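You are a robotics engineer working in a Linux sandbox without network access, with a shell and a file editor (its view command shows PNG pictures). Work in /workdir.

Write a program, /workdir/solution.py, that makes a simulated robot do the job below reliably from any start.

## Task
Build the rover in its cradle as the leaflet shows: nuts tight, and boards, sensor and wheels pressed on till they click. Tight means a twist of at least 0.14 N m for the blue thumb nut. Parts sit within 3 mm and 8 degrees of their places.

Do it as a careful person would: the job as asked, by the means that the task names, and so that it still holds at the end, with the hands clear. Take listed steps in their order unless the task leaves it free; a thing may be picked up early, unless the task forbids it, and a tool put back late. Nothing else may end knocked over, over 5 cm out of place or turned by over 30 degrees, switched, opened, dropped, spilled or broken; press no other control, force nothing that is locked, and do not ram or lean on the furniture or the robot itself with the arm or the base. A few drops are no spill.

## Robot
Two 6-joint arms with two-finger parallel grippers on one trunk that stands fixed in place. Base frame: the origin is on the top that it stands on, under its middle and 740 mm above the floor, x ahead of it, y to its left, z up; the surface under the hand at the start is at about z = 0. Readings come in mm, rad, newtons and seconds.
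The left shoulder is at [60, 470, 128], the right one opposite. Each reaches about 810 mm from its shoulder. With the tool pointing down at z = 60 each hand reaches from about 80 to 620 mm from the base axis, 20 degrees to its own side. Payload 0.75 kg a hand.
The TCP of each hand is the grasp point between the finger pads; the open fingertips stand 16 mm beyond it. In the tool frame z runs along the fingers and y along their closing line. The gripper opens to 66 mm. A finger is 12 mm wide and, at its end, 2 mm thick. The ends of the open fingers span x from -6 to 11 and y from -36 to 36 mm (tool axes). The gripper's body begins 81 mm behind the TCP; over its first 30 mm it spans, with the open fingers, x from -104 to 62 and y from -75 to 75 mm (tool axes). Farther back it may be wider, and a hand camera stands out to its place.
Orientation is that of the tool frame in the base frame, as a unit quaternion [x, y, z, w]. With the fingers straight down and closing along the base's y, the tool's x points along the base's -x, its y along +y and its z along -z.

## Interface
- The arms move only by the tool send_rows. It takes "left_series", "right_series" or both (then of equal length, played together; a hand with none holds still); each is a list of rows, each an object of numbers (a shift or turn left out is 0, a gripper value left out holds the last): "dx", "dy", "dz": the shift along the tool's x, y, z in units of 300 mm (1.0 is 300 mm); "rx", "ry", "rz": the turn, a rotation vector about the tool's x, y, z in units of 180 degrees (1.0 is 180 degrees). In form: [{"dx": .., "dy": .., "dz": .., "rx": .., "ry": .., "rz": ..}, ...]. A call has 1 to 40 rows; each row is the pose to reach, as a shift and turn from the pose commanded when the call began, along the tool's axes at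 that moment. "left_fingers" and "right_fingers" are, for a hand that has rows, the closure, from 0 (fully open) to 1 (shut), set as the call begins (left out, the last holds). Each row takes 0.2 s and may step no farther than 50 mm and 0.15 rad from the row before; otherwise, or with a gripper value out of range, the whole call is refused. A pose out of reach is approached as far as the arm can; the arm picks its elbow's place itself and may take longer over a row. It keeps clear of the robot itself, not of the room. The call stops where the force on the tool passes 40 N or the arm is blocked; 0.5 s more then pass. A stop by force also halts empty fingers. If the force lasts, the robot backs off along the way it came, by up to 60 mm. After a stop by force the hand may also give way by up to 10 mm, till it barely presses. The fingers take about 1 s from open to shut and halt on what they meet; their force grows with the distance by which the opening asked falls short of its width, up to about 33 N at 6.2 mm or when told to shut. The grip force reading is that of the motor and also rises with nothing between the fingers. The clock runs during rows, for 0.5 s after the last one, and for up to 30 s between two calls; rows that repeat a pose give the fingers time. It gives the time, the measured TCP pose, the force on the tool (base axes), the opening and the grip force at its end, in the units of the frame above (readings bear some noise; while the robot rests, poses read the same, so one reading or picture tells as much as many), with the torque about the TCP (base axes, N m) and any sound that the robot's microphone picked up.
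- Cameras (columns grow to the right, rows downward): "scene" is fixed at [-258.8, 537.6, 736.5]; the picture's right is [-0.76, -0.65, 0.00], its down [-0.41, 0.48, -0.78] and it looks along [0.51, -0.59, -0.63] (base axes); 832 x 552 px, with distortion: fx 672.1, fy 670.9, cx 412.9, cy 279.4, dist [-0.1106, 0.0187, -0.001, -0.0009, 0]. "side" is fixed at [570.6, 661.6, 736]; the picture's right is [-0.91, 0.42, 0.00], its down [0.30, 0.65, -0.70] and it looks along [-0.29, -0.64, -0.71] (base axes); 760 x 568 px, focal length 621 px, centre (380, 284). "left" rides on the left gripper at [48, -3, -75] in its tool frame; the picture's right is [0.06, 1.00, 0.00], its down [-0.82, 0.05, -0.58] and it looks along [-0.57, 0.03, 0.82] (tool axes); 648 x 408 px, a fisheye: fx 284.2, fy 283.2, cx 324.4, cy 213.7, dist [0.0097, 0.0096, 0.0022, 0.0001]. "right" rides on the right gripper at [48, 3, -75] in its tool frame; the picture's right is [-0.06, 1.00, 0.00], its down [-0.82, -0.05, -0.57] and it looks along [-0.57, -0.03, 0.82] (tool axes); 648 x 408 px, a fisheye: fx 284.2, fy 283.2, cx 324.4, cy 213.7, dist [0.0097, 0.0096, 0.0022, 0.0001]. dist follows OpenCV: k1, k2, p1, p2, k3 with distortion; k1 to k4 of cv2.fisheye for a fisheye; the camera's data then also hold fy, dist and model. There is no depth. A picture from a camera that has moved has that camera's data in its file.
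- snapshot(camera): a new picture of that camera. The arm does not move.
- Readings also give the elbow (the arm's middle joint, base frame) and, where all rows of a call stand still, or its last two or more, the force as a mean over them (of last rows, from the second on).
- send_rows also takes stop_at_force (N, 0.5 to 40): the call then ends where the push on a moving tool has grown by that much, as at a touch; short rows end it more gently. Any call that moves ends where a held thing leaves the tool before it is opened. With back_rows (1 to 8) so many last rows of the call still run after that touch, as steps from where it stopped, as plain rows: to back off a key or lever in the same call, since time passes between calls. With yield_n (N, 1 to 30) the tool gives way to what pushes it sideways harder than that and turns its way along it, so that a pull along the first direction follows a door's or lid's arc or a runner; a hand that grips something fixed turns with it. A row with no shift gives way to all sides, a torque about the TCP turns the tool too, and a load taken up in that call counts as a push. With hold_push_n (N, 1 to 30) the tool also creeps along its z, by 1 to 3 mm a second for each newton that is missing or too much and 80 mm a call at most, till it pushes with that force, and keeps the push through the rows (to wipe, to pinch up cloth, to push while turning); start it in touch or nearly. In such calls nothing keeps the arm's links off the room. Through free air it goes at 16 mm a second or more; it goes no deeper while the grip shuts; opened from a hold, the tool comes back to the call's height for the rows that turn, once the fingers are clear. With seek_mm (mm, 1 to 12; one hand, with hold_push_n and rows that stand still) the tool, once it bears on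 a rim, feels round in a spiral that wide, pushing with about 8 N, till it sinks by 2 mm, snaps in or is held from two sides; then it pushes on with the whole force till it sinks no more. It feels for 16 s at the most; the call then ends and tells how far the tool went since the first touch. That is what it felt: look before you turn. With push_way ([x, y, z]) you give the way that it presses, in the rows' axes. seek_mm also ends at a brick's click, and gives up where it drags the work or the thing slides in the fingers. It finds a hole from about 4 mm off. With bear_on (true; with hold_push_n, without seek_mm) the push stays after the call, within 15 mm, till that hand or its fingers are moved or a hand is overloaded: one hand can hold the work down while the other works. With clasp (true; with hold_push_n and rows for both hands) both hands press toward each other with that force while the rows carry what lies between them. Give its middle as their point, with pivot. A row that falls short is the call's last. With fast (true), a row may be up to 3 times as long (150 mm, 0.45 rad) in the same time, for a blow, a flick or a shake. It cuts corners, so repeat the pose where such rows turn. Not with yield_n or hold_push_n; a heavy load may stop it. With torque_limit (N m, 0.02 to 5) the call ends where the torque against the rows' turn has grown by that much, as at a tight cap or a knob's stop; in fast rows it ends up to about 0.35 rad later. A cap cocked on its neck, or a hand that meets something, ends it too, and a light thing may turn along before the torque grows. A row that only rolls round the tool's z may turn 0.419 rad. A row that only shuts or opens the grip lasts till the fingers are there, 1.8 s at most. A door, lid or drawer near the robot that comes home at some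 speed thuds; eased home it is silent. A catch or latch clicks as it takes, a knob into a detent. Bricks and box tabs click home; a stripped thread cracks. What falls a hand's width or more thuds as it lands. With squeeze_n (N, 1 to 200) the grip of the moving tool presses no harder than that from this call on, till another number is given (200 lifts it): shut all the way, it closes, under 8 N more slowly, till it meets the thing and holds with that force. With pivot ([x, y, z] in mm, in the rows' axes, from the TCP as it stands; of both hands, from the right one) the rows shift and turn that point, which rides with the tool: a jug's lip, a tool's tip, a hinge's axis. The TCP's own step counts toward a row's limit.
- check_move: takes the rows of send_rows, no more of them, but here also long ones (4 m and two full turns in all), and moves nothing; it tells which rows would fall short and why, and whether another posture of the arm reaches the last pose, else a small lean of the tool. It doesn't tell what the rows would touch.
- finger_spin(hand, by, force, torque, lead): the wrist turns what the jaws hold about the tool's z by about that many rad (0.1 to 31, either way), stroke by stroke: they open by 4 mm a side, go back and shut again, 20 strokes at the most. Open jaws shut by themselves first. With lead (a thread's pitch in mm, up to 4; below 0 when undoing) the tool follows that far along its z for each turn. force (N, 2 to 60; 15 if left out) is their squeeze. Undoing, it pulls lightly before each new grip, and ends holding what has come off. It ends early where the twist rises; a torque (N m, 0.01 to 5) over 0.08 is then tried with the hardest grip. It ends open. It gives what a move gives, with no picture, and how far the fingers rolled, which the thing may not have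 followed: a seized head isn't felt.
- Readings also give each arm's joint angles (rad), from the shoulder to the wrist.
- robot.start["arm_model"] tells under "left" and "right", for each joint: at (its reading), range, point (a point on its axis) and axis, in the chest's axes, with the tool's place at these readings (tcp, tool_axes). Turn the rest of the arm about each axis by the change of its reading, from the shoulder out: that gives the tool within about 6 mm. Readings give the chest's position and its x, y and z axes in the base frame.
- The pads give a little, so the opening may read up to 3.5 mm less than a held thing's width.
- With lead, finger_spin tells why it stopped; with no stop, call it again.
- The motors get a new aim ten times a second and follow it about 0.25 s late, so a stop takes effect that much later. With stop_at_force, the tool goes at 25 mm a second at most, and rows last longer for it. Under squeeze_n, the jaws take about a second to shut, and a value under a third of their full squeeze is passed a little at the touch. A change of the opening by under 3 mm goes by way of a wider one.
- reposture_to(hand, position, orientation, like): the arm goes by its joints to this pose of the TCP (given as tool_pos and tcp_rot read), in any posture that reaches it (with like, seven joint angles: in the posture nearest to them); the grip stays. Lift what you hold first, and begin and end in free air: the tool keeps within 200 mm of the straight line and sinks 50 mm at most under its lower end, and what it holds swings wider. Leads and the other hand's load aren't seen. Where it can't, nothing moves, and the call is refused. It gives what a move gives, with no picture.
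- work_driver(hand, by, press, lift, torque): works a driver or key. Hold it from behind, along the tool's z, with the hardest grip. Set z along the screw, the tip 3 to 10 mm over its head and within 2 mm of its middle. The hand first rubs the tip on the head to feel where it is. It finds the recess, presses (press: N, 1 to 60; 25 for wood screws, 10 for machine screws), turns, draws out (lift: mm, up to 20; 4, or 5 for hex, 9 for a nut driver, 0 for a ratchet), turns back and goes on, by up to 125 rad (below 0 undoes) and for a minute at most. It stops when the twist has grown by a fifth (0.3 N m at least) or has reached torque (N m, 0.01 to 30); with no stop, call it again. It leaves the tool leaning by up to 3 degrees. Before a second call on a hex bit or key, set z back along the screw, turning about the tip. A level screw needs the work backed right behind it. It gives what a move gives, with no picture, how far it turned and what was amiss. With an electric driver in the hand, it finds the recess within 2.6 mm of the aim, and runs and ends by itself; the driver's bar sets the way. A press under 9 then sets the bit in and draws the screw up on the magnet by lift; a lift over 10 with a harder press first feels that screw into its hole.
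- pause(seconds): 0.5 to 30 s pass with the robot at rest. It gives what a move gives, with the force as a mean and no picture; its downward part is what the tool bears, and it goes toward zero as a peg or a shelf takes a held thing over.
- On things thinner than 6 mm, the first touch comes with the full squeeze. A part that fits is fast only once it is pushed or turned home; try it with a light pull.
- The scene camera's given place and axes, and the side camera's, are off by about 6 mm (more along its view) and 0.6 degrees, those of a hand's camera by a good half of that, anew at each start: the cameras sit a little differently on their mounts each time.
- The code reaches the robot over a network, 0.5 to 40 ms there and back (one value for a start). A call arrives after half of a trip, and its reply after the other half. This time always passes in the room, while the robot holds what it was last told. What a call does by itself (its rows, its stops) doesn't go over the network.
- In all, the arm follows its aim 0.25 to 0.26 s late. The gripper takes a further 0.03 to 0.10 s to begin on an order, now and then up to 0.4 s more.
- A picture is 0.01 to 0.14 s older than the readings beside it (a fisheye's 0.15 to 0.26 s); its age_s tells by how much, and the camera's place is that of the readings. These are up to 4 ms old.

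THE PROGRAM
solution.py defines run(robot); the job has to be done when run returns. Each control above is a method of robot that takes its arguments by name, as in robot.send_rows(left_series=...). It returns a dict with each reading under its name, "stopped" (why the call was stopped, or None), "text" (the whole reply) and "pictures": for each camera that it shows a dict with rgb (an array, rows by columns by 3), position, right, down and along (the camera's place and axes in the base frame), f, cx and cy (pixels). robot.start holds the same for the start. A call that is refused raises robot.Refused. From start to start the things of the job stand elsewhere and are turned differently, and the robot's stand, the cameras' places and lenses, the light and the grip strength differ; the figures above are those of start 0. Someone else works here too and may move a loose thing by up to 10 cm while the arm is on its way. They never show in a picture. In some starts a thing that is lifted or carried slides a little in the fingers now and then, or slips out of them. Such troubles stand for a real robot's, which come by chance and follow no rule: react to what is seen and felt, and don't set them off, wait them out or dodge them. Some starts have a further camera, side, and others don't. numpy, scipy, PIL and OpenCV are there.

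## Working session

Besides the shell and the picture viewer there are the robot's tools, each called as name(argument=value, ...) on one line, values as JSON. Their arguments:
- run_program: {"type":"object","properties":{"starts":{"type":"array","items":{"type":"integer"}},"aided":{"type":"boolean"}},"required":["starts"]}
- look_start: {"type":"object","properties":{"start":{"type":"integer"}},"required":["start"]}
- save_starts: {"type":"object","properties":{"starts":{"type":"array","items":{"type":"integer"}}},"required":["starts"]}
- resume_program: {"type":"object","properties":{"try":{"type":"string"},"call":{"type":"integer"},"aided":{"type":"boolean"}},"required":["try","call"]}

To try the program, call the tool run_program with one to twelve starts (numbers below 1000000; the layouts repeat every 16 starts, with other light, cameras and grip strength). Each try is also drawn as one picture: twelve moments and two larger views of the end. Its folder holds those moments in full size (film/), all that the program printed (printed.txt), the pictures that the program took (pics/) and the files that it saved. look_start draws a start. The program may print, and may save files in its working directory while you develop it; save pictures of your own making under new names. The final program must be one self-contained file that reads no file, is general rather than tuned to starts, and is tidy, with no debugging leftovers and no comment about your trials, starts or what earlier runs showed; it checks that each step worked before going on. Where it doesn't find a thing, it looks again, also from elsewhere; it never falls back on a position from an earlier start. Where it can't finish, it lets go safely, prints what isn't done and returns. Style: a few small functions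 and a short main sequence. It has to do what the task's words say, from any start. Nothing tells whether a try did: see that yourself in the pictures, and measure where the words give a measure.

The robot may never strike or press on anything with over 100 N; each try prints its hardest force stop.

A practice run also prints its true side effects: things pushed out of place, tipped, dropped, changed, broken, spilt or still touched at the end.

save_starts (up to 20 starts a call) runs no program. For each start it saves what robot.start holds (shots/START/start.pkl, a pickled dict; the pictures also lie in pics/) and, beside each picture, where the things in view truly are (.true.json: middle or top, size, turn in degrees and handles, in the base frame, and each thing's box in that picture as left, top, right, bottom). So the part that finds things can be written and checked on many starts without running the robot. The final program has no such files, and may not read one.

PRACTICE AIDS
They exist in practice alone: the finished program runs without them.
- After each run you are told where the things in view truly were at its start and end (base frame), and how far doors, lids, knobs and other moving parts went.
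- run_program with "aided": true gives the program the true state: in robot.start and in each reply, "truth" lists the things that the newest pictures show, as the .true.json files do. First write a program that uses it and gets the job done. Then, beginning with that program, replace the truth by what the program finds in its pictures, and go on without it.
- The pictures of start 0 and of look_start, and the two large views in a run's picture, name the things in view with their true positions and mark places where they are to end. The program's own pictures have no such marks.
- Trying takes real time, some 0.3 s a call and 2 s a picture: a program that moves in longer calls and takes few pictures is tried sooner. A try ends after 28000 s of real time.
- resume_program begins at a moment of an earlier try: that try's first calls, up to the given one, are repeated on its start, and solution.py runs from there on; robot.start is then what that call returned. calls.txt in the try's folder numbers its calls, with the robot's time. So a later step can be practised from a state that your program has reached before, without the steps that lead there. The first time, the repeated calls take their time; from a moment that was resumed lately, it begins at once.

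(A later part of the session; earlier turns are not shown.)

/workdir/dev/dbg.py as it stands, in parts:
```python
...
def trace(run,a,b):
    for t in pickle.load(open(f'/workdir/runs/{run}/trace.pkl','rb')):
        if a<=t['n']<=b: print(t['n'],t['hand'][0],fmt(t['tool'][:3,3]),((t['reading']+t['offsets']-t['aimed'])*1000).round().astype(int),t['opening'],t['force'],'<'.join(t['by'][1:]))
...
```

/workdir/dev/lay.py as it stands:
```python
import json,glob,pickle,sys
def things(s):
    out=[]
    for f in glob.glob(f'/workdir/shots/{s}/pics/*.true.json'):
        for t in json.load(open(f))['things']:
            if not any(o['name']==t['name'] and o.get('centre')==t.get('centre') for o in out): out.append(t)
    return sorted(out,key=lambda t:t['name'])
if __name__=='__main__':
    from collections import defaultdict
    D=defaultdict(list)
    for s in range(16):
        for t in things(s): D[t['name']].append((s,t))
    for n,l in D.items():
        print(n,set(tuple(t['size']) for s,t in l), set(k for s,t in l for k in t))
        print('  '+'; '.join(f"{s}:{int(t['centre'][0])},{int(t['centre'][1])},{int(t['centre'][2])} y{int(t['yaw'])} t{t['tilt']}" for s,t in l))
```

```bash
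cd /workdir; cat dev/src/2_view.py; cat dev/t12.py; cat dev/dbg.py
```

```text
# ---------------------------------------------------------------- pictures

SPOT_COLOURS = {    # least and most hue (from magenta on), saturation and value
    "red": ((15, .45, 60), (42, 1, 999)), "orange": ((42, .4, 55), (57, 1, 999)), "yellow": ((67, .62, 70), (92, 1, 999)),
    "green": ((115, .28, 25), (198, 1, 999)), "blue": ((228, .52, 45), (262, 1, 999)), "purple": ((275, .22, 30), (345, 1, 999)),
    "white": ((0, 0, 105), (150, .3, 999)), "black": ((0, 0, 0), (360, .45, 72))}


def tint(rgb):
    """Colour coordinates in which shading counts little."""
    level = rgb.mean(-1, keepdims=True) + 20
    return np.concatenate([rgb @ OPPONENT[1:].T / level, .25 * np.log(level)], -1)


@dataclass
class Match:
    pose: np.ndarray
    score: float
    information: np.ndarray = 0


def best(matches):
    return max(matches, key=lambda match: match.score, default=Match(None, 0))


class View:
    """A picture of a hand camera, with the camera's pose and the things (shape, pose) that may block the sight."""

    def __init__(self, picture, camera, blinds=()):
        self.picture, self.camera, self.eye, self.blinds = picture, camera, camera[:3, 3], list(blinds)
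        self.rgb = cv2.GaussianBlur(np.ascontiguousarray(picture["rgb"], np.float32), (0, 0), .6)
        self.features = self.rgb @ OPPONENT.T
        self.focal = np.array([picture["f"], picture["fy"]])
        self.centre = np.array([picture["cx"], picture["cy"]])
        self.lens = np.r_[picture["dist"][::-1], 1]

    def project(self, points):
        points = (points - self.eye) @ self.camera[:3, :3]
        radius = norm(points[..., :2], axis=-1, keepdims=True) + 1e-9
        angle = np.arctan2(radius, points[..., 2:])
        return self.centre + self.focal * points[..., :2] * angle * np.polyval(self.lens, angle ** 2) / radius

    def rays(self, pixels):
        flat = (pixels - self.centre) / self.focal
        angle = radius = norm(flat, axis=-1, keepdims=True) + 1e-9
        for _ in range(5):
            angle = radius / np.polyval(self.lens, angle ** 2)
        return np.concatenate([flat * np.sin(angle) / radius, np.cos(angle)], -1) @ self.camera[:3, :3].T

    def shows(self, pixels, margin=4):
        inside = ((pixels > margin) & (pixels < np.array(self.rgb.shape[1::-1]) - margin)).all(-1)
        return inside & (norm((pixels - self.centre) / self.focal, axis=-1) < 1.08)

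    def cast(self, scene, pixels):
        rays = self.rays(pixels)
        depths, colours = map(np.array, zip(*[shape.cast(T, self.eye, rays) for shape, T in [*scene, *self.blinds]]))
        return depths.min(0), colours[depths.argmin(0), np.arange(len(rays))]

    def outline(self, shape, T, others):
        """The shape's visible colour edges: points, pixels, outward normals and expected colour steps."""
        sight = shape.points - apply(inv(T), self.eye)
        which = np.flatnonzero((sight * shape.face_a).sum(1) * (sight * shape.face_b).sum(1) < 0)
        which = which[self.shows(self.project(apply(T, shape.points[which])))]
        points = apply(T, shape.points[which])
        pixels = self.project(points)
        along = self.project(points + .1 * shape.tangents[which] @ T[:3, :3].T) - pixels
        normals = unit(along[:, ::-1] * [1, -1])
        outward = self.project(points + .1 * (shape.face_a + shape.face_b)[which] @ T[:3, :3].T) - pixels
        normals *= np.sign((normals * outward).sum(1))[:, None]
        depth, colour = self.cast([(shape, T), *others], np.vstack([pixels + k * normals for k in (0, -1.2, 1.2, 3)]))
        (_, inner, outer, beyond), own = colour.reshape(4, len(which)), shape.colours[shape.owner[which]]
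        keep = (depth[:len(which)] > norm(points - self.eye, axis=1) - .5) & (inner == own)
        keep &= (outer != own) & (beyond != own) & (outer != VAGUE) & (beyond != VAGUE)
        return points[keep], pixels[keep], normals[keep], unit((PALETTE[outer] - PALETTE[own])[keep] @ OPPONENT.T)

    def edge_offsets(self, pixels, normals, steps, reach):
        """How far along each normal the expected colour step lies, and how clear it is (0 to 1)."""
        offsets = np.arange(-reach - 2, reach + 3)
        line = pixels[:, None] + offsets[:, None] * normals[:, None]
        across = (normals[:, ::-1] * [1, -1])[:, None]
        profile = sum(cv2.remap(self.features, (line + k * across).astype(np.float32), None, cv2.INTER_CUBIC,
                                borderMode=cv2.BORDER_REPLICATE) for k in (-1, 0, 1)) / 3
        gradient = profile[:, 2:] - profile[:, :-2]
        size = norm(gradient, axis=2)
        before, here, after = size[:, :-2], size[:, 1:-1], size[:, 2:]
        agreement = (gradient[:, 1:-1] * steps[:, None]).sum(2) / (here + 1e-6)
        clarity = np.clip((agreement - .3) / .4, 0, 1) * here ** 2 / (here ** 2 + 100)
        clarity *= (here >= before) & (here > after) & (here > 4)
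        peak = np.arange(len(pixels)), (clarity * here ** .3 * (1 - .5 * (offsets[2:-2] / (reach + 1)) ** 2)).argmax(1)
        fraction = (before - after)[peak] / (2 * (before - 2 * here + after)[peak] - 1e-6)
        return offsets[2:-2][peak[1]] + np.clip(fraction, -.5, .5), clarity[peak]

    def sensitivity(self, points, T, normals):
        """Pixels that edge points move along their normals for each of the six motions of pose T."""
        pixels = self.project(points)
        slope = np.stack([((self.project(points + d) - pixels) * normals).sum(1) * 100 for d in np.eye(3) / 100], 1)
        return np.c_[slope, np.cross(points - T[:3, 3], slope)]

    def fit(self, shape, guess, prior, others=(), widest=12, start=None):
        """Pull the shape onto the picture's edges, looking as many pixels around as widest says."""
        T = guess if start is None else start
        for reach in [r for r in (24, 16, 12, 8, 5, 3, 2) if r <= widest]:
            points, pixels, normals, steps = self.outline(shape, T, others)
            if len(points) < 10:
                return Match(guess, 0)
            offsets, clarity = self.edge_offsets(pixels, normals, steps, reach)
            J, step = self.sensitivity(points, T, normals), np.zeros(6)
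            pull = prior @ difference(guess, T)
            for scale in np.geomspace(reach * .7, max(reach * .15, .45), 6):
                weight = clarity / (1 + ((offsets - J @ step) / scale / 1.5) ** 2) ** 2 / (2 * scale) ** 2
                information = J.T @ (J * weight[:, None])
                step = np.linalg.solve(information + prior, J.T @ (weight * offsets) + pull)
            T = moved(T, step)
        return Match(T, np.mean((abs(offsets - J @ step) < 1) & (clarity > .2)), information)

    @cached_property
    def balanced(self):
        """The picture with its colours scaled so that the table has its usual one."""
        pixels = self.rgb[:170:3, 170:-170:3].reshape(-1, 3)
        table = pixels[(pixels[:, 0] < pixels[:, 1]) & (pixels[:, 0] > 45)]
        return self.rgb * PALETTE[0] / np.median(np.vstack([table, PALETTE[0]]), 0)

    def ground(self, pixel, height):
        ray = self.rays(pixel)
        return self.eye + ray * (height - self.eye[2]) / min(ray[2], -.01)

    def colours(self, points):
        return cv2.remap(self.balanced, np.float32([self.project(points)]), None, cv2.INTER_LINEAR)[0]

    def bare(self, points):
        """Whether the picture shows plain table at all of the points."""
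        return abs(tint(self.colours(points)) - tint(PALETTE[0]))[:, :2].max() < .09

    def patches(self, colour):
        """Middle and area, in pixels, of each patch of this colour, and of each pair of neighbouring ones."""
        hsv = cv2.cvtColor(self.balanced, cv2.COLOR_RGB2HSV)
        hsv[..., 0] = (hsv[..., 0] + 30) % 360
        mask = cv2.inRange(hsv, *SPOT_COLOURS[colour])
        count, labels = cv2.connectedComponents(cv2.dilate(mask, np.ones((4, 4))))
        areas, *sums = (np.bincount(labels[rows, columns], weights, count) for weights in (None, columns, rows))
        singles = [(np.array(total) / area, area) for area, *total in zip(areas, *sums) if area > 20]
        return singles + [((p * a + q * b) / (a + b), a + b) for (p, a), (q, b) in combinations(singles, 2)
                          if norm(p - q) < 3 * min(a, b) ** .5]

    def likeness(self, part, T, others, patch=None):
        """How well the picture agrees with the part at pose T, or moved from there onto a patch of its colour."""
        corners = self.project(apply(T, part.shape.points[::5]))
        low, high = np.clip([corners.min(0) - 6, corners.max(0) + 6], 0, self.rgb.shape[1::-1]).astype(int)
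        step = int(np.prod(high - low) ** .5 / 30) + 1
        grid = np.mgrid[low[0] - step:high[0] + 2 * step:step, low[1] - step:high[1] + 2 * step:step].T
        pixels = grid.reshape(-1, 2)
        depth, colour = part.shape.cast(T, self.eye, self.rays(pixels))
        near = cv2.dilate(np.isfinite(depth).astype(np.uint8).reshape(grid.shape[:2]), np.ones((5, 5))).ravel() > 0
        if patch:
            own = pixels[colour == list(COLOURS).index(part.colour)]
            if not .25 * len(own) < patch[1] / step ** 2 < 2 * len(own):
                return Match(T, 0)
            height = apply(T, part.shape.points).mean(0)[2]
            T = pose(self.ground(patch[0], height) - self.ground(own.mean(0), height)) @ T
            pixels = pixels + (patch[0] - own.mean(0)).round().astype(int)
        seen = near & (colour != VAGUE) & self.shows(pixels)
        seen[seen] = self.cast(others, pixels[seen])[0] >= depth[seen]
        if len(set(colour[seen])) < 2:
            return Match(T, 0)
        real, ideal = (unit((t - t.mean(0)).ravel()) for t in (tint(self.balanced[pixels[seen, 1], pixels[seen, 0]]),
                                                               tint(PALETTE[colour[seen]])))
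        return Match(T, real @ ideal * (seen.sum() / (near & (colour != VAGUE)).sum()) ** .3)

    def refine(self, part, guesses, others, prior):
        """The best of the likeliest guesses, each fitted to the edges and judged by both edges and colours."""
        matches = []
        for guess in sorted(guesses, key=lambda guess: -guess.score)[:4]:
            if guess.score > .4:
                match = self.fit(part.shape, guess.pose, prior, others, min(part.shape.radii.max() / 5 + 3, 24))
                match.score = self.likeness(part, match.pose, others).score * match.score ** .5
                matches.append(match)
        return best(matches)

    def find(self, part, others, rests=None):
        """Matches of the part, lying in one of the ways given, to each patch of its colour."""
        prior = doubt((8, 8, 1 + part.tilt), (part.tilt, part.tilt, 10))
        for patch, rest in product(self.patches(part.colour), rests or part.rests):
            middle = apply(rest, part.shape.points.mean(0))
            spot = self.ground(patch[0], middle[2])
            size = patch[1] ** .5 * norm(spot - self.eye) / self.focal[0] / part.shape.radii.max()
            if .2 < size < 2.5 and norm(spot - self.eye) < 520:
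                yaws = range(0, 360 // len(part.turns) if abs(rest[2, 2]) > .5 else 360, 15)
                poses = [pose(spot) @ turn(z=yaw) @ pose(-middle) @ rest for yaw in yaws]
                yield self.refine(part, [self.likeness(part, T, (), patch) for T in poses], others, prior)


from dbg import *
rover.log=lambda *a:None
b=pickle.load(open('/workdir/runs/061_start78/state909.pkl','rb')); p=[p for p in b.loose if p.name=='shield'][0]
S=(0, 5), (0, -5), (20, -15), (40,20), (70, -25), (110, -35), (90,30)
for x in range(-20,560,40):
  row=[]
  for y in range(-460,1,40):
    pt=np.array([x,y,0.]); arm=b.nearest(pose(pt)); s=''
    for roll in (-60,60):
        for k,(more,pitch) in enumerate(S):
            q=arm.inverse(arm.gaze(pt,220+more,pitch,roll))
            if arm.allows(q) and b.room(arm,[q]*2,60)>=60: s+=str(k); break
        else: s+='-'
    row.append(s)
  print(f'{x:4}',*row)
print(b.leaflet.pose[:3,3])
import os,sys,time,pickle
os.environ['OMP_NUM_THREADS']='1'; os.environ['OPENBLAS_NUM_THREADS']='1'
import rover
from rover import *
np.set_printoptions(suppress=True,precision=2,linewidth=200)
LOOKS=[]; 
_look=Arm.look
def look(self):
    v=_look(self); v.n=len(LOOKS)
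    LOOKS.append(dict(hand=self.name,reading=self.reading,opening=self.opening,camera=v.camera,tool=self.tool,call=self.robot.n,truth=self.robot.truth,picture={k:x for k,x in v.picture.items() if k!='rgb'}))
    return v
Arm.look=look
class Spy:
    def __init__(s,r): s.r=r; s.start=r.start; s.Refused=r.Refused; s.n=0; s.truth=r.start.get('truth'); s.t=0
    def __getattr__(s,name):
        def f(**k):
            o=getattr(s.r,name)(**k); s.n+=1; s.truth=o.get('truth') or s.truth; s.t=o.get('time_s',s.t)
            extra={k:v for k,v in o.items() if not k.startswith(('left_','right_','chest','text','time_s','pictures','truth','stops so','stopped in')) and 'allow a turn' not in k and v is not None}
            if extra and name not in('snapshot','check_move'): print('  !',s.n,name,extra)
            return o
        return f
import glob,json
from lib import sheet,up
def load(run):
    L=pickle.load(open(f'/workdir/runs/{run}/looks.pkl','rb')); F=sorted((f for f in glob.glob(f'/workdir/runs/{run}/pics/*.png') if '/000_' not in f and f.endswith(('left.png','right.png'))),key=lambda f:int(os.path.basename(f).split('_')[0]))
    for l,f in zip(L,F[-len(L):]): l['file']=f
    return L
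def picture(l): return dict(l['picture'],rgb=cv2.imread(l['file'])[...,::-1])
def view_of(l,arm=None):
    if arm: arm.reading=l['reading']; tool=arm.tool; cam=tool@arm.mount
    else: tool,cam=l['tool'],l['camera']
    return View(picture(l),cam,[(fingers(round(l['opening'])),tool)])
def draw(v,items,k=1,crop=None,others=(),gamma=.75,at=None):
    im=up((255*(v.picture['rgb']/255)**gamma).astype('uint8'),k); allp=[]
    for i,(sh,T) in enumerate(items):
        w,px,n,st=v.outline(sh,T,[x for j,x in enumerate(items) if j!=i]+list(others))
        if not len(w): continue
        off,cl=v.edge_offsets(px,n,st,2); allp.append(px)
        for p,o,c in zip(px,off,cl): cv2.circle(im,tuple(int(round(16*((x+.5)*k-.5))) for x in p),8,(0,255,0) if abs(o)<1 and c>.2 else (255,0,255),-1,cv2.LINE_AA,4)
    if crop:
        c=at if at is not None else (allp[0].min(0)+allp[0].max(0))/2 if allp else v.centre
        im=cv2.getRectSubPix(im,(int(crop[0]*k),int(crop[1]*k)),(float(round(c[0]*k))+.5,float(round(c[1]*k))+.5))
    return im
import lay
def offline(run,first=12):
    L=load(run); arms=[Arm(None,s) for s in SIDES]; A={a.name:a for a in arms}; S=[]
    for a in arms:
        ms=[]
        for l in [l for l in L if l['hand']==a.name][:3]:
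            v=view_of(l,a); v.blinds=[]; m=v.fit(fingers(66),a.tool,doubt(4,.35),(),24); m.pose=inv(m.pose)@v.camera; ms.append(m)
        a.mount=best(ms).pose; print(a.name,[(round(float(m.score),2),inv(m.pose)[:3,3].round(1).tolist()) for m in ms])
    for l in L[first:]:
        a=A[l['hand']]; v=view_of(l,a); m=best(v.find(chassis(),(),doubt(20,5)))
        print(round(m.score,2),end=' ')
        if m.score>.5: S.append((a,l['reading'],m,v.camera))
    C=calibrate(arms,S); print('\nchassis',C[:3,3],rotvec(C)[2]*57.3,[np.degrees(a.offsets) for a in arms])
    r=np.array([difference(a.forward(q+a.offsets)@a.mount@inv(c)@m.pose,C) for a,q,m,c in S])*[1,1,1,57,57,57]; print('res',r.std(0),[inv(a.mount)[:3,3] for a in arms])
    return L,A,C
STATE={}
def fmt(x):
    if isinstance(x,np.ndarray):
        if x.shape==(6,): x=x*[1,1,1,57.3,57.3,57.3]
        return '['+' '.join(f'{v:.1f}' for v in x.ravel())+']'
    return f'{x:.2f}' if isinstance(x,float) else str(x)
def log(*a):
    if a[0] is None: return
    if not isinstance(a[0],str): a=('',*a)
    if a[0]=='BENCH': STATE['b']=a[1]; return
    b=STATE.get('b'); r=b.robot if b else None
    if a[0]=='SETBACK' and r.truth: print('   truth',[(t['name'][-8:],*map(int,t['centre']),t['tilt']) for t in r.truth])
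    if a[0] in ('SAVE','SETBACK') and r:
        for o in (b,*b.arms): o.robot=None
        pickle.dump(b,open(f'state{r.n}.pkl','wb'))
        for o in (b,*b.arms): o.robot=r
    print(f'{r.n}/{len(LOOKS)-1}' if r else '',*map(fmt,a),*([f't={r.t:.0f}'] if a[0]=='SAVE' else []))
rover.log=log
_fit=View.fit
def fit(self,shape,*a,**k):
    m=_fit(self,shape,*a,**k)
    if hasattr(self,'n') and sys._getframe(1).f_code.co_name!='refine': LOOKS[self.n].setdefault('fits',[]).append((shape,m.pose,m.score))
    return m
View.fit=fit
def session(robot,body,state=None):
    sys.stdout=open("log.txt","w",buffering=1); robot=Spy(robot); t=time.time()
    if state:
        b=pickle.load(open(f'/workdir/runs/{state[0]}/state{state[1]}.pkl','rb')); robot.n=state[1]
        for o in (b,*b.arms): o.robot=robot
    else: b=Bench(robot,kit())
    STATE['b']=b
    try: body(b)
    except Exception:
        import traceback; traceback.print_exc(file=sys.stdout,limit=-3)
    finally: pickle.dump(TRACE,open('trace.pkl','wb')); pickle.dump(LOOKS,open('looks.pkl','wb')); print('real',round(time.time()-t),'cpu',round(time.process_time()))
def show(run,idx,k=1,crop=None,n=3,lines=True):
    L=load(run); ims=[]
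    for i in idx:
        v=view_of(L[i]); last={id(s):(s,T) for s,T,_ in sorted(L[i].get('fits',[]),key=lambda f:f[2])}
        im=np.ascontiguousarray(draw(v,list(last.values()) if lines else [],k,crop,at=v.centre-[0,35])); cv2.putText(im,str(i),(3,14),0,.5,(255,255,0)); ims.append(im)
    sheet(ims,n)

def _getstate(v): return dict(picture=v.picture,camera=v.camera,blinds=v.blinds)
def _setstate(v,d): v.__init__(d['picture'],d['camera'],d['blinds'])
View.__getstate__=_getstate; View.__setstate__=_setstate
def whole(robot): session(robot,lambda b: rover.run(b.robot))
def onward(robot,state,first=None):
    def body(b):
        if first: first(b)
        for p in list(b.loose): persist(b,p)
    session(robot,body,state)
TRACE=[]
_take=Arm.take
def take(self,reply):
    _take(self,reply)
    if self.robot is not None and hasattr(self.robot,'n'):
        TRACE.append(dict(n=self.robot.n,hand=self.name,reading=self.reading,aimed=getattr(self,'aimed',None),offsets=self.offsets,tool=self.tool,opening=self.opening,force=reply[self.name+'_force'],torque=reply[self.name+'_torque'],grip=reply[self.name+'_gripper_force'],by=[sys._getframe(k).f_code.co_name for k in (1,2,3,4)]))
Arm.take=take
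def trace(run,a,b):
    for t in pickle.load(open(f'/workdir/runs/{run}/trace.pkl','rb')):
        if a<=t['n']<=b: print(t['n'],t['hand'][0],fmt(t['tool'][:3,3]),((t['reading']+t['offsets']-t['aimed'])*1000).round().astype(int),t['opening'],t['force'],'<'.join(t['by'][1:]))
def seed(): return int(os.getcwd().split('start')[-1])
def truth_of(b,key): return [(*map(int,t['centre']),t['tilt']) for t in b.robot.truth if key in t['name']]
def subset(robot,names,before=None):
    """run with only some parts mounted; before(bench,part) may inject a fault"""
    def body(b):
        b.prepare(); b.survey(); log('SAVE')
        for p in list(b.loose):
            if p.name in names:
                try:
                    if before: before(b,p)
                except Setback as e: print('inject failed',e); let_go(b)
                try: persist(b,p); log('SAVE','done')
                except Setback as e: print('Gave up',e); let_go(b)
    session(robot,body)
def drop_at(b,p,xy,z=140):
    if p.pose is None: b.search(p)
    arm=fetch(b,p); T=arm.aim.copy(); T[:3,3]=[*xy,z]; b.travel(arm,T); arm.open(66); arm.open(0)
    let_go(b); b.search(p); log('DROPPED',p.name,np.array(xy,float),str([(t['name'][-6:],*map(int,t['centre']),t['tilt']) for t in b.robot.truth if norm(np.array(t['centre'][:2])-xy)<130]))
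def nutcheck():
    """after both nuts: twist each with torque_limit .14 and log by truth how far it turned"""
    old=rover.tighten; S={}
    def tighten(b,nut):
        S.setdefault('shape',b.rover.shape); S[nut.name]=nut
        old(b,nut)
        if nut.name!='rear nut': return
        keep,b.rover.shape=b.rover.shape,S['shape']
        try:
            for n in (S['front nut'],nut):
                arm=b.nearest(n.pose); b.travel(arm,arm.facing(n.pose[:3,3])@shift(z=50)@DOWN); arm.open(33); arm.move(arm.roll(-.7)); regrip(b,arm,n,200)
                def yaw():
                    arm.look(); return min((t for t in b.robot.truth if 'nut' in t['name']),key=lambda t:norm(t['centre'][:2]-n.pose[:2,3]))['yaw']
                y0,a0=yaw(),arm.reading[5]
                with suppress(Setback): arm.send(arm.roll(.5,38),torque_limit=.14)
                tq,a1,why=arm.torque,arm.reading[5],arm.reply['stopped']
                arm.open(33); arm.settle(); log('NUTCHECK',n.name,'turned',(y0-yaw()+180)%360-180,'wrist',float(np.degrees(a1-a0)),tq,bool(why)); arm.rise(35)
        finally: b.rover.shape=keep
    rover.tighten=tighten
```

```bash
cd /workdir; cat dev/src/3_parts.py | sed -n 1,119p; cat dev/t11.py; ls runs/072_start110/*.pkl; grep -n "sensor" runs/072_start110/log.txt | cut -c1-220 | head -20
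```

```text
# ---------------------------------------------------------------- the kit

SIDES = (-1, 1)
DOWN = turn(y=180)
PINCH, FINGERTIP = np.array([3, 0, 12]), np.array([3.4, 0, 16.4])    # in the tool frame
PLATE_HEIGHT = 34
MIDDLE = 11.6
STUDS = (MIDDLE - 58, MIDDLE + 58)
POSTS = list(product((-31, 31), (-16, 16)))
THREAD = 4.9    # how far a nut runs down its stud
TIGHT = .14     # N m
ROUND = range(0, 360, 15)


@dataclass(eq=False)
class Part:
    """A part's frame has its origin in the middle of its underside; it goes into its seat along -z."""
    name: str
    shape: Shape
    colour: str                  # what it is spotted by
    seat: np.ndarray = None      # its place on the chassis
    travel: float = 0            # from the first touch to the seat
    handle: tuple = (0, 0, 0)    # where the fingers hold it, closing along y
    width: float = 0
    slides: tuple = (0,)         # how far along x from the handle they may hold it too
    spare: float = 0             # how much deeper they go where nothing is in the way
    pitches: tuple = (0, -10, 10, -20, 20, -30, 30, -40)
    turns: tuple = (0,)          # turns about z that leave it the same
    rests: tuple = (np.eye(4),)  # the ways it can lie on the table
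    tilt: float = .5             # how many degrees it may be off those
    fastening: str = ""
    crown: tuple = None          # where a fingertip presses it home, if the grip must not
    pose: np.ndarray = None      # where it was last seen

    @property
    def home(self):
        return self.seat @ shift(z=-THREAD * (self.fastening == "thread"))

    @property
    def falls(self):
        """The ways it can lie when it has toppled."""
        tipped = [self.rests[0] @ turn(y=90 * side) for side in SIDES]
        return tuple(shift(z=-apply(T, self.shape.points)[:, 2].min()) @ T for T in tipped)

    def grips(self, leans=(0,), pitches=None):
        flips = (0,) if 180 in self.turns else (0, 180)
        return [shift(slide) @ pose(self.handle) @ turn(z=flip) @ turn(y=pitch) @ turn(x=lean) @ DOWN @ pose(-PINCH)
                for slide, pitch, flip, lean in product(self.slides, pitches or self.pitches, flips, leans)]


def pocket(x0, x1, y0, y1, height, wall=2.4):
    y0, y1 = sorted((y0, y1))
    section = np.array([(wall, 0), (0, 0), (0, height - 1.7), (1.15, height), (wall, height)])
    return ([prism("black", section * [s, 1] + [y, 0], x0 - wall, x1 + wall, 0) for s, y in zip(SIDES, (y0, y1))] +
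            [prism("black", (section * [s, 1] + [x, 0])[:, ::-1], y0 - wall, y1 + wall, 1)
             for s, x in zip(SIDES, (x0, x1))])


def chassis():
    outline = np.vstack([[(-63.5, 55), (-86.5, 33.9), (-86.5, -33.9), (-63.5, -55)],
                         arc(80.7, -49.2, 5.8, -90, 90, 5), arc(80.7, 49.2, 5.8, 0, 90, 5)])
    prisms = [prism("red", outline, -4.3, 0), *pocket(-81.85, -63.1, -23.35, 23.35, 4.5),
              *pocket(-22.95, 46.25, -17.6, 17.6, 5.6)]
    for s, x in zip(SIDES, STUDS):
        prisms += [*pocket(6.05, 72.25, s * 32.9, s * 52.2, 6.6, 2.6), box("black", 61.8, 73.9, s * 28.8, s * 31.2, 0, 15.4),
                   rod("vague", x, 0, 2.2, 0, 28.6), rod("steel", x, 0, 2.5, 28.6, 36.5)]
    return Part("chassis", Shape(prisms, 2), "red", rests=(shift(z=PLATE_HEIGHT),), tilt=12)


def motor(side):
    can = np.vstack([arc(0, 11.1, 10, start, 96, 6) for start in (42, 222)])
    shape = Shape([*cushion("yellow", -4.3, 32.5, 9.15, 22.2, 2.2),
                   prism("yellow", oblong(-8, 8, 1.45, 20.75, 1), -11.6, -4.3, 0),
                   prism("steel", can, -27.4, -11.6, 0), prism("black", can, -32.5, -27.4, 0),
                   rod("white", 11.1, 21.6, 2.45, *sorted((side * 9.15, side * 22.8)), 1)], 1)
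    return Part(f"{hand_of(side)} motor", shape, "yellow", shift(39.1, side * 42.5), 6.6, (6, 0, 14), 18.6)


def battery():
    shape = Shape([*cushion("blue", -33.8, 33.8, 16.75, 17.85, 5.2), box("white", -25.1, 25.1, -11.05, 11.05, 17.75, 17.95)], 1.2)
    return Part("battery", shape, "blue", shift(MIDDLE), 5.6, (0, 0, 12), 34, (0, -18, 18), turns=(0, 180))


def sleeve(name, x):
    shape = Shape([rod("white", 0, 0, 6.55, 0, 22.6), rod("hole", 0, 0, 2.95, 22.5, 22.62)], .8)
    return Part(name, shape, "white", shift(x), 36.6, (0, 0, 14), 13, turns=ROUND)


def deck():
    shape = Shape([box("white", -70, 70, -28, 28, 0, 5, 7.4), box("white", 28, 58, -52, 52, 0, 5, 4),
                   *[rod("hole", s * 58, 0, 2.9, 4.9, 5.02) for s in SIDES],
                   *[rod("black", *at, 3.4, 5, 9) for at in POSTS], *[rod("black", *at, 1.36, 9, 13.5) for at in POSTS]])
    return Part("deck", shape, "white", shift(MIDDLE, 0, 22.5), 14, (5, 0, 3.5), 56, (0, -20, -40, 13), 4,
                rests=(shift(), shift(z=10)), tilt=5)


def nut(name, x):
    shape = Shape([rod("blue", 0, 0, 10.75, 4, 13), rod("blue", 0, 0, 6.2, 0, 4), rod("black", 0, 0, 2.5, 12.9, 13.02)], .7)
    return Part(name, shape, "blue", shift(x, 0, 27.5 + THREAD), 4.2, (-1.5, 0, 7.5), 22, turns=ROUND, fastening="thread")


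def sensor():
    shape = Shape([box("orange", -8.9, 9, -22.9, 22.9, 0, 6.2), box("orange", 4.1, 9, -22.9, 22.9, 6.2, 27.9),
                   box("blue", 2.2, 4.1, -22.6, 22.6, 7.2, 27.4), *[rod("steel", s * 13.1, 17, 8, -9.2, 2.2, 0) for s in SIDES],
                   *[rod("vague", s * 13.1, 17, 7, -9.3, -9.2, 0) for s in SIDES]], 1)
    return Part("sensor", shape, "orange", shift(-72.5), 4.5, (2.5, 0, 20), 45.8, fastening="click")


def controller():
    shape = Shape([box("green", -36, 36, -27, 27, 0, 1.6, 2), box("steel", 22.1, 37.5, -4.6, 7.4, 1.6, 8.6),
                   box("black", -22, 12.1, -13.8, -5.7, 1.6, 5.6), box("vague", -21, 11, -15, -4.5, 1.6, 5),
                   *[rod("steel", -20, y, 2.9, 6.9, 7) for y in (6, 13)],
                   *[box("black", -23.4, 23.4, s * 21.4, s * 27, 1.6, 10) for s in SIDES],
                   *[rod("table", *at, 1.77, 1.5, 1.62) for at in POSTS]], 1.2)
    return Part("controller", shape, "green", shift(MIDDLE, 0, 31.5), 4.5, (0, 0, 6.5), 54, (0, -15, 15), fastening="click")


def shield():
    shape = Shape([box("purple", -30, 30, -27, 27, 8.4, 10, 2), box("black", 7.5, 23.8, -7.9, 7.9, 10, 17.6),
from dbg import *
rover.log=lambda *a:None
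Arm.open=lambda *a,**k:None; Arm.may_reach=lambda s,T: norm(T[:2,3]-s.shoulder[:2])>165
for s,n,name in ((2,158,'front sleeve'),(7,174,'rear sleeve'),(15,185,'rear sleeve'),(9,352,'left wheel'),(9,352,'right wheel'),(2,345,'left wheel'),(1,326,'right wheel'),(5,210,'front nut')):
    b=pickle.load(open(f'/workdir/runs/058_start{s}/state{n}.pkl','rb')); p=[p for p in b.loose if p.name==name][0]; t=time.time()
    try: r=plan(b,p); print(s,name,fmt(p.pose[:3,3]),fmt(p.pose[:3,2]),[(h.arm.name,round(h.cost),fmt(h.pose[:2,3]),fmt((h.pose@h.grip)[:3,2])) for h in r],round(time.time()-t))
    except Setback as e: print(s,name,fmt(p.pose[:3,3]),fmt(p.pose[:3,2]),e,round(time.time()-t))
runs/072_start110/looks.pkl
runs/072_start110/state110.pkl
runs/072_start110/state130.pkl
runs/072_start110/state144.pkl
runs/072_start110/state157.pkl
runs/072_start110/state168.pkl
runs/072_start110/state194.pkl
runs/072_start110/state205.pkl
runs/072_start110/state226.pkl
runs/072_start110/state236.pkl
runs/072_start110/state237.pkl
runs/072_start110/state255.pkl
runs/072_start110/state276.pkl
runs/072_start110/state289.pkl
runs/072_start110/state563.pkl
runs/072_start110/state579.pkl
runs/072_start110/state67.pkl
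runs/072_start110/state78.pkl
runs/072_start110/state876.pkl
runs/072_start110/state888.pkl
runs/072_start110/state893.pkl
runs/072_start110/state896.pkl
runs/072_start110/state906.pkl
runs/072_start110/state915.pkl
runs/072_start110/state924.pkl
runs/072_start110/state933.pkl
runs/072_start110/state942.pkl
runs/072_start110/state951.pkl
runs/072_start110/state960.pkl
runs/072_start110/state969.pkl
runs/072_start110/state99.pkl
runs/072_start110/trace.pkl
88:   truth [('ar motor', 377, 40, 45, 90), ('r sleeve', 408, -8, 45, 0), ('ar motor', 379, -59, 45, 90), ('r sleeve', 292, -11, 45, 0), ('ery pack', 350, -10, 43, 0), ('ver deck', 332, 235, 14, 9), ('er wheel', 390, 185
219:879/179 sensor right 7.18 11.26 0 [475.1 -103.2 -2.2] [0.0 -0.0 0.0]
226:The sensor: it has moved in the fingers.
227:   truth [('ar motor', 378, 39, 45, 90), ('r sleeve', 408, -11, 45, 0), ('ar motor', 377, -60, 45, 90), ('r sleeve', 292, -9, 45, 0), ('ery pack', 350, -10, 43, 0), ('ver deck', 349, -11, 63, 0), ('er wheel', 390, 18
230:The sensor: the right arm was stopped.
231:   truth [('ar motor', 378, 39, 45, 90), ('r sleeve', 408, -11, 45, 0), ('ar motor', 377, -60, 45, 90), ('r sleeve', 292, -9, 45, 0), ('ery pack', 350, -10, 43, 0), ('ver deck', 349, -11, 63, 0), ('er wheel', 390, 18
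234:The sensor: no arm can bring it to its place.
235:   truth [('ar motor', 378, 39, 45, 90), ('r sleeve', 408, -11, 45, 0), ('ar motor', 377, -60, 45, 90), ('r sleeve', 292, -9, 45, 0), ('ery pack', 350, -10, 43, 0), ('ver deck', 349, -11, 63, 0), ('er wheel', 390, 18
238:The sensor: no arm can bring it to its place.
239:   truth [('ar motor', 378, 39, 45, 90), ('r sleeve', 408, -11, 45, 0), ('ar motor', 377, -60, 45, 90), ('r sleeve', 292, -9, 45, 0), ('ery pack', 350, -10, 43, 0), ('ver deck', 349, -11, 63, 0), ('er wheel', 390, 18
242:The sensor: no arm can bring it to its place.
243:   truth [('ar motor', 378, 39, 45, 90), ('r sleeve', 408, -11, 45, 0), ('ar motor', 377, -60, 45, 90), ('r sleeve', 292, -9, 45, 0), ('ery pack', 350, -10, 43, 0), ('ver deck', 349, -11, 63, 0), ('er wheel', 390, 18
246:The sensor: no arm can bring it to its place.
247:   truth [('ar motor', 378, 39, 45, 90), ('r sleeve', 408, -11, 45, 0), ('ar motor', 377, -60, 45, 90), ('r sleeve', 292, -9, 45, 0), ('ery pack', 350, -10, 43, 0), ('ver deck', 349, -11, 63, 0), ('er wheel', 390, 18
250:The sensor: no arm can bring it to its place.
251:   truth [('ar motor', 378, 39, 45, 90), ('r sleeve', 408, -11, 45, 0), ('ar motor', 377, -60, 45, 90), ('r sleeve', 292, -9, 45, 0), ('ery pack', 350, -10, 43, 0), ('ver deck', 349, -11, 63, 0), ('er wheel', 390, 18
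254:The sensor: no arm can bring it to its place.
255:   truth [('ar motor', 378, 39, 45, 90), ('r sleeve', 408, -11, 45, 0), ('ar motor', 377, -60, 45, 90), ('r sleeve', 292, -9, 45, 0), ('ery pack', 350, -10, 43, 0), ('ver deck', 349, -11, 63, 0), ('er wheel', 390, 18
258:The sensor: no arm can bring it to its place.
259:   truth [('ar motor', 378, 39, 45, 90), ('r sleeve', 408, -11, 45, 0), ('ar motor', 377, -60, 45, 90), ('r sleeve', 292, -9, 45, 0), ('ery pack', 350, -10, 43, 0), ('ver deck', 349, -11, 63, 0), ('er wheel', 390, 18
```

```bash
cd /workdir; cat dev/src/4_arm.py
```

```text
# ---------------------------------------------------------------- arms

AXES = np.eye(3)[[2, 1, 1, 2, 1, 2]]
LINKS = np.array([(0, 0, 0), (0, 0, 0), (59.55, 0, 300), (0, 0, 300), (0, 0, 0), (0, 0, 199.75)])
LIMITS = np.array([(-2.9, -1.7, .25, -2.9, .15, -2.98), (2.9, 1.19, 3.0, 2.9, 2.15, 2.98)])
STIFFNESS = np.array([55, 200, 190, 48, 55, 12]) * 1000.    # N mm per rad
MOUNTS = {"left": pose((48.4, -2.9, -74.3), (-.4903, -.4616, 1.4603)),
          "right": pose((47.8, 2.4, -75.7), (-.4694, -.4981, 1.575))}


class Arm:
    """One arm, steered by its joints. True angles are the readings plus offsets, which are found by calibration."""

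    def __init__(self, robot, side):
        self.robot, self.side, self.name = robot, side, hand_of(side)
        self.shoulder = np.array([60., 470 * side, 128])
        self.signs = np.array([-side, 1, 1, -side, 1, -side])
        self.offsets, self.mount = np.zeros(6), MOUNTS[self.name]
        self.sense, self.snapped, self.clicks = np.zeros(6), False, 0
        self.part = self.hold = self.first_hold = self.source = None

    def frames(self, angles):
        frames = [shift(*self.shoulder)]
        for link, axis, angle in zip(LINKS, AXES, angles):
            frames.append(frames[-1] @ pose(link, axis * angle))
        return frames[1:]

    def forward(self, angles):
        return self.frames(angles)[-1]

    def jacobian(self, angles):
        frames = np.array(self.frames(angles))
        axes = np.einsum("kij,kj->ki", frames[:, :3, :3], AXES)
        return np.c_[np.cross(axes, frames[-1, :3, 3] - frames[:, :3, 3]), axes].T

    def inverse(self, T, least_bend=.22):
        """Angles for a tool pose. Where the elbow would have to be too straight, the tool leans about its tip."""
        tip, (upper, fore) = apply(T, (0, 0, 12)), norm(LINKS[2:4], axis=1)
        hand, span = apply(T, -LINKS[5]) - tip, self.shoulder - tip
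        reach = (upper + fore) * np.cos((least_bend + self.offsets[2]) / 2)
        widest = np.arccos(np.clip((span @ span + hand @ hand - reach ** 2) / (2 * norm(span) * norm(hand)), -1, 1))
        lean = max(np.arccos(unit(hand) @ unit(span)) - widest, 0)
        T = pose(tip, unit(np.cross(hand, span)) * lean) @ pose(-tip) @ T
        wrist = apply(T, -LINKS[5]) - self.shoulder
        bend = np.arccos(np.clip((wrist @ wrist - upper ** 2 - fore ** 2) / (2 * upper * fore), -1, 1))
        kink, swing = np.arctan2(LINKS[2, 0], LINKS[2, 2]), np.arctan2(wrist[1], wrist[0])
        lift = np.arctan2(norm(wrist[:2]), wrist[2]) - np.arctan2(fore * np.sin(bend), upper + fore * np.cos(bend))
        R = pose(rotvec=(0, -lift - bend, 0)) @ pose(rotvec=(0, 0, -swing)) @ T
        return np.array([swing, lift - kink, bend + kink, np.arctan2(R[1, 2], R[0, 2]), np.arctan2(norm(R[:2, 2]), R[2, 2]),
                         np.arctan2(R[2, 1], -R[2, 0])])

    def allows(self, angles):
        return ((LIMITS[0] < angles - self.offsets) & (angles - self.offsets < LIMITS[1])).all()

    @property
    def tool(self):
        return self.forward(self.reading + self.offsets)

    @property
    def aim(self):
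        return self.forward(self.aimed)

    def order(self, angles, sense):
        """The command that brings the joints to these angles against weight and friction, turning in that sense."""
        fore = 300 * np.sin(angles[1] + angles[2])
        sag = np.array([0, .043 * (306 * np.sin(angles[1] + .2) + fore), .036 * fore, 0, 0, 0])
        friction = np.array([5, 0, 0, 4, 5, 8]) + [0, .65, .85, 0, 0, 0] * sag
        return angles - self.offsets + (friction * sense - sag) / 1000

    def take(self, reply):
        coarse = np.delete(reply[f"{self.name}_joint angles"], 2) * self.signs
        J, rest = self.jacobian(coarse)[:3], reply[f"{self.name}_tool_pos"] - self.forward(coarse)[:3, 3]
        self.reading = coarse + J.T @ np.linalg.solve(J @ J.T + 300 ** 2 * np.eye(3), rest)
        self.push, self.torque = reply[f"{self.name}_force"][2], reply[f"{self.name}_torque"][2]
        self.opening, self.gripping = reply[f"{self.name}_grip_width"], reply[f"{self.name}_gripper_force"] > 3
        self.reply, heard = reply, reply.get("heard") or ""
        self.snapped |= "snap" in heard
        self.clicks += heard.count("snap") - heard.count("pop")

    def restart(self, reply):
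        """Take up a known command where the arm stands in free air."""
        position, quaternion = reply[f"{self.name}_tool_pos"], reply[f"{self.name}_tcp_rot"]
        self.aimed = self.command = self.inverse(pose(position, Rotation.from_quat(quaternion).as_rotvec()))
        self.repeat()

    def repeat(self):
        T = self.forward(self.command)
        self.take(self.robot.reposture_to(hand=self.name, position=T[:3, 3].tolist(),
                                          orientation=Rotation.from_matrix(T[:3, :3]).as_quat().tolist(),
                                          like=np.insert(self.command * self.signs, 2, 0).tolist()))

    def settle(self):
        """Take up a known command again after a stop."""
        self.stay()
        self.command = self.order(self.aimed, 0)
        self.repeat()

    def series(self, commands):
        steps = [inv(self.forward(self.command)) @ self.forward(q) for q in commands]
        rows = [np.r_[T[:3, 3] / 300, rotvec(T) / np.pi].tolist() for T in steps]
        return {f"{self.name}_series": [dict(zip(("dx", "dy", "dz", "rx", "ry", "rz"), row)) for row in rows]}

    def may_reach(self, T, margin):
        """Whether the robot lets the tool go to T, and by the margin nearer to the arm's foot or the pole."""
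        way = unit(min(self.shoulder * (1, 1, 0) - T[:3, 3], -T[:3, 3], key=norm))
        command = self.order(self.inverse(pose(margin * (way - .75 * Z)) @ T), 0)
        return "no clear posture" not in self.robot.check_move(**self.series([command]))["text"]

    def send(self, commands, **options):
        rows = [self.command]
        for command in commands:
            poses = [self.forward(q) for q in np.linspace(rows[-1], command, 5)]
            steps = np.array([difference(a, b) for a, b in zip(poses, poses[1:])])
            count = int(4 * max(norm(steps[:, :3], axis=1).max() / 42, norm(steps[:, 3:], axis=1).max() / .14)) + 1
            rows += list(np.linspace(rows[-1], command, count + 1)[1:])
        for first in range(1, len(rows), 40):
            self.take(self.robot.send_rows(**self.series(rows[first:first + 40]), **options))
            self.command = rows[first:first + 40][-1]
            if self.reply["stopped"] or "out of reach" in self.reply["text"]:
                self.command, self.aimed = self.reading, self.reading + self.offsets
                raise Setback(f"the {self.name} arm was stopped")

    def roll(self, angle, rows=1):
        return self.leg(np.r_[self.aimed[:5], angle + self.offsets[5]], rows)

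    def twists(self, angle, push):
        """Roll the wrist to this angle bit by bit, bearing down with the push, and give the torque after each bit."""
        for stop in np.linspace(self.reading[5], angle, 19)[1:]:
            self.send([q + self.load(-push * Z) for q in self.roll(stop, 2)])
            yield self.torque

    def leg(self, angles, rows=1):
        """Commands for a straight move of the joints from the last aim to a new one."""
        start, self.aimed = self.aimed, angles
        self.sense = np.where(abs(angles - start) > .001, np.sign(angles - start), np.sign(self.sense) / 2)
        return [self.order(q, self.sense) for q in np.linspace(start, angles, rows + 1)[1:]]

    def line(self, T, step=20):
        """Commands for a straight move of the tool, in steps of so many mm."""
        start = self.aim
        change = difference(T, start)
        count = int(norm(change[:3]) / 20) + 1
        rows = int(norm(change[:3]) / count / step) + 1
        return [q for k in range(count) for q in self.leg(self.inverse(moved(start, change * (k + 1) / count)), rows)]

    def move(self, commands, **options):
        self.send(commands + self.leg(self.aimed, 2), **options)

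    def approach(self, T, way):
        """Back off and come to T along the way with every joint running steadily, which repeats to a fraction of a mm."""
        far, near, end = (self.inverse(pose(-way * distance) @ T) for distance in (10, 5, 0))
        sense = np.where(abs(end - far) > .002, np.sign(end - far), (1, 1, 1, -1, -1, 1))
        run_up = near - sense * np.maximum(sense * (near - far), .008)
        back = self.line(pose(way * (way @ (T[:3, 3] - self.aim[:3, 3]) - 10)) @ self.aim)
        self.move(back + self.leg(run_up) * 2 + self.leg(near, 5) + self.leg(end, 4))

    def open(self, opening, squeeze=200):
        self.send([self.command] * 2, squeeze_n=squeeze, **{f"{self.name}_fingers": float(np.clip(1 - opening / 66, 0, 1))})

    def level(self, height, spare=0):
        """Bring the tool to a height that it has nearly got to, or leave it so much lower."""
        for _ in range(4):
            excess = self.tool[2, 3] - height
            if self.push > 8 and excess > 4:
                raise Setback("the fingers came down on something")
            if excess < -1.5 - spare or excess > 1.5 and self.push < 8:
                self.move(self.leg(self.aimed - self.nudge(Z) * excess, 3))

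    def rise(self, height):
        self.move(self.line(shift(z=height) @ self.aim, 6))

    def facing(self, point):
        """Upright axes at the point, with x leading away from the shoulder."""
        x, y, _ = point - self.shoulder
        return pose(point, (0, 0, np.arctan2(y, x)))

    def gaze(self, point, distance, pitch=0, roll=0, slant=0):
        """The tool pose that has the point in the free half of the camera's picture."""
        axes = self.facing(point) @ turn(x=slant) @ turn(y=pitch) @ turn(z=roll) @ DOWN
        return axes @ pose(apply(turn(y=-18), (0, 0, -distance)) - self.mount[:3, 3])

    def look(self):
        picture = self.robot.snapshot(camera=self.name)["pictures"][self.name]
        return View(picture, self.tool @ self.mount, [(fingers(round(self.opening)), self.tool)])

    def find_fingers(self):
        """Place the camera on the hand by where the open fingers show in its picture."""
        view = self.look()
        view.blinds = []
        match = best(view.fit(fingers(66), self.tool, doubt(4, .35), (), 24, self.tool @ shift(x, y))
                     for x, y in product((-5, 0, 5), repeat=2))
        if match.score > .5:
            self.mount = inv(match.pose) @ view.camera

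    def nudge(self, way):
        """Joint steps for a mm along the way, by the fewest joints, so that the others stay stuck where they are."""
        J = self.jacobian(self.aimed)[:3] * ((0, 1, 0, 0, 0, 0) if abs(way[2]) > .7 else (0, 0, 0, 1, 1, 0))
        step = np.linalg.lstsq(J, way, rcond=None)[0]
        return step / (way @ J @ step)

    def load(self, force):
        """How far the joints must be told beyond where they are to bear on something with this force."""
        return self.jacobian(self.aimed)[:3].T @ force / STIFFNESS

    def stay(self):
        self.aimed, self.sense = self.reading + self.offsets, np.zeros(6)

    def press(self, way, force, shake, aside=0):
        """Build up a force on what the tool touches while the wrist shakes by up to so many rad, and ease off again."""
        load = self.load(force * way + aside)
        firm = self.order(self.reading + self.offsets, np.sign(self.nudge(way).round(5)))
        self.send([firm + load * min(k / 10, 1) + shake * np.sin(k / 6) * np.r_[0, 0, 0, np.cos(k), np.sin(k), 2 * np.sin(.6 * k)]
                   for k in range(1, 20)])
        self.stay()
        self.move([])

    def click(self, way):
        """Push along the way, harder and harder, until it snaps, and keep the push."""
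        for _ in range(12):
            if not self.snapped:
                self.send([self.command + self.load(more * way) for more in (.6, 1.2, 1.8, 1.8)])
```

```bash
cd /workdir; sed -n 217,234p runs/072_start110/log.txt | grep -v truth | cut -c1-330; cd dev; python3 - <<'E'
from dbg import *
trace('072_start110',879,897)
E
```

```text
876/179 placed [0.7 0.3 -0.7 0.8 -0.5 0.3] 0.97 0.76
876/179 SAVE done t=1460
879/179 sensor right 7.18 11.26 0 [475.1 -103.2 -2.2] [0.0 -0.0 0.0]
883/181 pick [-2.8 -1.2 2.6 0.1 0.2 -0.5] [0.4 -1.2 1.0 0.1 0.0 -0.3]
885/182 pick [-1.2 -0.2 0.5 -0.0 0.3 -0.4] [0.7 -1.7 1.2 0.1 0.1 -0.4]
887/182 closed [-1.9 0.5 0.9 -0.3 0.0 0.2] 44.40 20.10
888/182 SAVE t=1480
890/183 miss [-1.4 -0.8 23.9 0.7 0.9 0.9] 0.10 0.72 [-1.7 0.0 -0.1 -0.3 0.7 0.2]
892/184 miss [-1.5 -0.9 23.7 0.7 1.0 1.0] 0.12 0.71 [-1.7 -0.0 -0.1 -0.3 0.7 0.1]
The sensor: it has moved in the fingers.
893/184 SETBACK
  ! 896 send_rows {'stopped': 'stopped in row 22 (right hand): the held thing left the tool; the commanded pose is now the measured one', 'heard': 'thud'}
The sensor: the right arm was stopped.
896/184 SETBACK
904/186 around 0.84 [475.7 -102.5 107.8] [471.9 -38.2 8.2] [471.9 -38.2 8.2 74.9 -59.8 77.9]
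The sensor: no arm can bring it to its place.
880 r [472.4 -98.2 90.2] [ 1  4 -9 -3  3 -7] 59.7 [9.6, 9.8, 1.6] move<travel<grasp
882 r [470.2 -92.8 44.0] [ 5  7 -6 -3 -1 -5] 59.7 [4.0, 3.0, 0.8] move<approach<straddle
884 r [470.8 -94.6 46.3] [ 6  5 -5 -4  0 -3] 59.7 [-2.0, -3.2, 0.9] move<approach<straddle
886 r [469.3 -94.9 32.7] [ 6  2 -3  0  5  0] 59.7 [-7.0, -7.8, 0.4] move<straddle<grasp
887 r [469.6 -95.2 32.7] [ 6  2 -3 -2  4  0] 44.4 [-5.3, -6.1, 0.8] open<grasp<pick
888 r [470.5 -93.9 79.0] [ 6  8 -9 -4  3 -3] 44.4 [3.6, 4.3, -1.8] move<pick<fetch
889 r [269.1 -11.0 89.9] [ 5 -4  2  3  0 -3] 44.4 [-1.4, -3.3, 1.6] move<travel<insert
891 r [269.0 -11.0 89.8] [ 5 -4  2  3  0 -3] 44.4 [-1.8, -3.3, 0.2] move<measure<insert
893 r [268.9 -11.0 89.5] [ 5 -3  3  3  0 -3] 44.4 [-1.8, -4.1, 0.4] move<measure<insert
894 r [268.6 -10.5 89.6] [ 0  0  0  2 -1  0] 44.4 [0.8, 1.2, -2.4] settle<let_go<persist
895 r [269.1 -9.7 102.1] [ 1  1 -2  0 -3  0] 44.4 [2.4, 4.5, -1.5] move<let_go<persist
896 r [470.8 -96.6 140.3] [  -2   16 -340   -5  331   -6] 0.0 [-5.8, -5.5, -3.4] move<travel<set_down
897 r [470.6 -96.8 140.6] [0 0 0 0 2 0] 0.0 [-7.0, -6.7, -2.9] settle<let_go<persist
```

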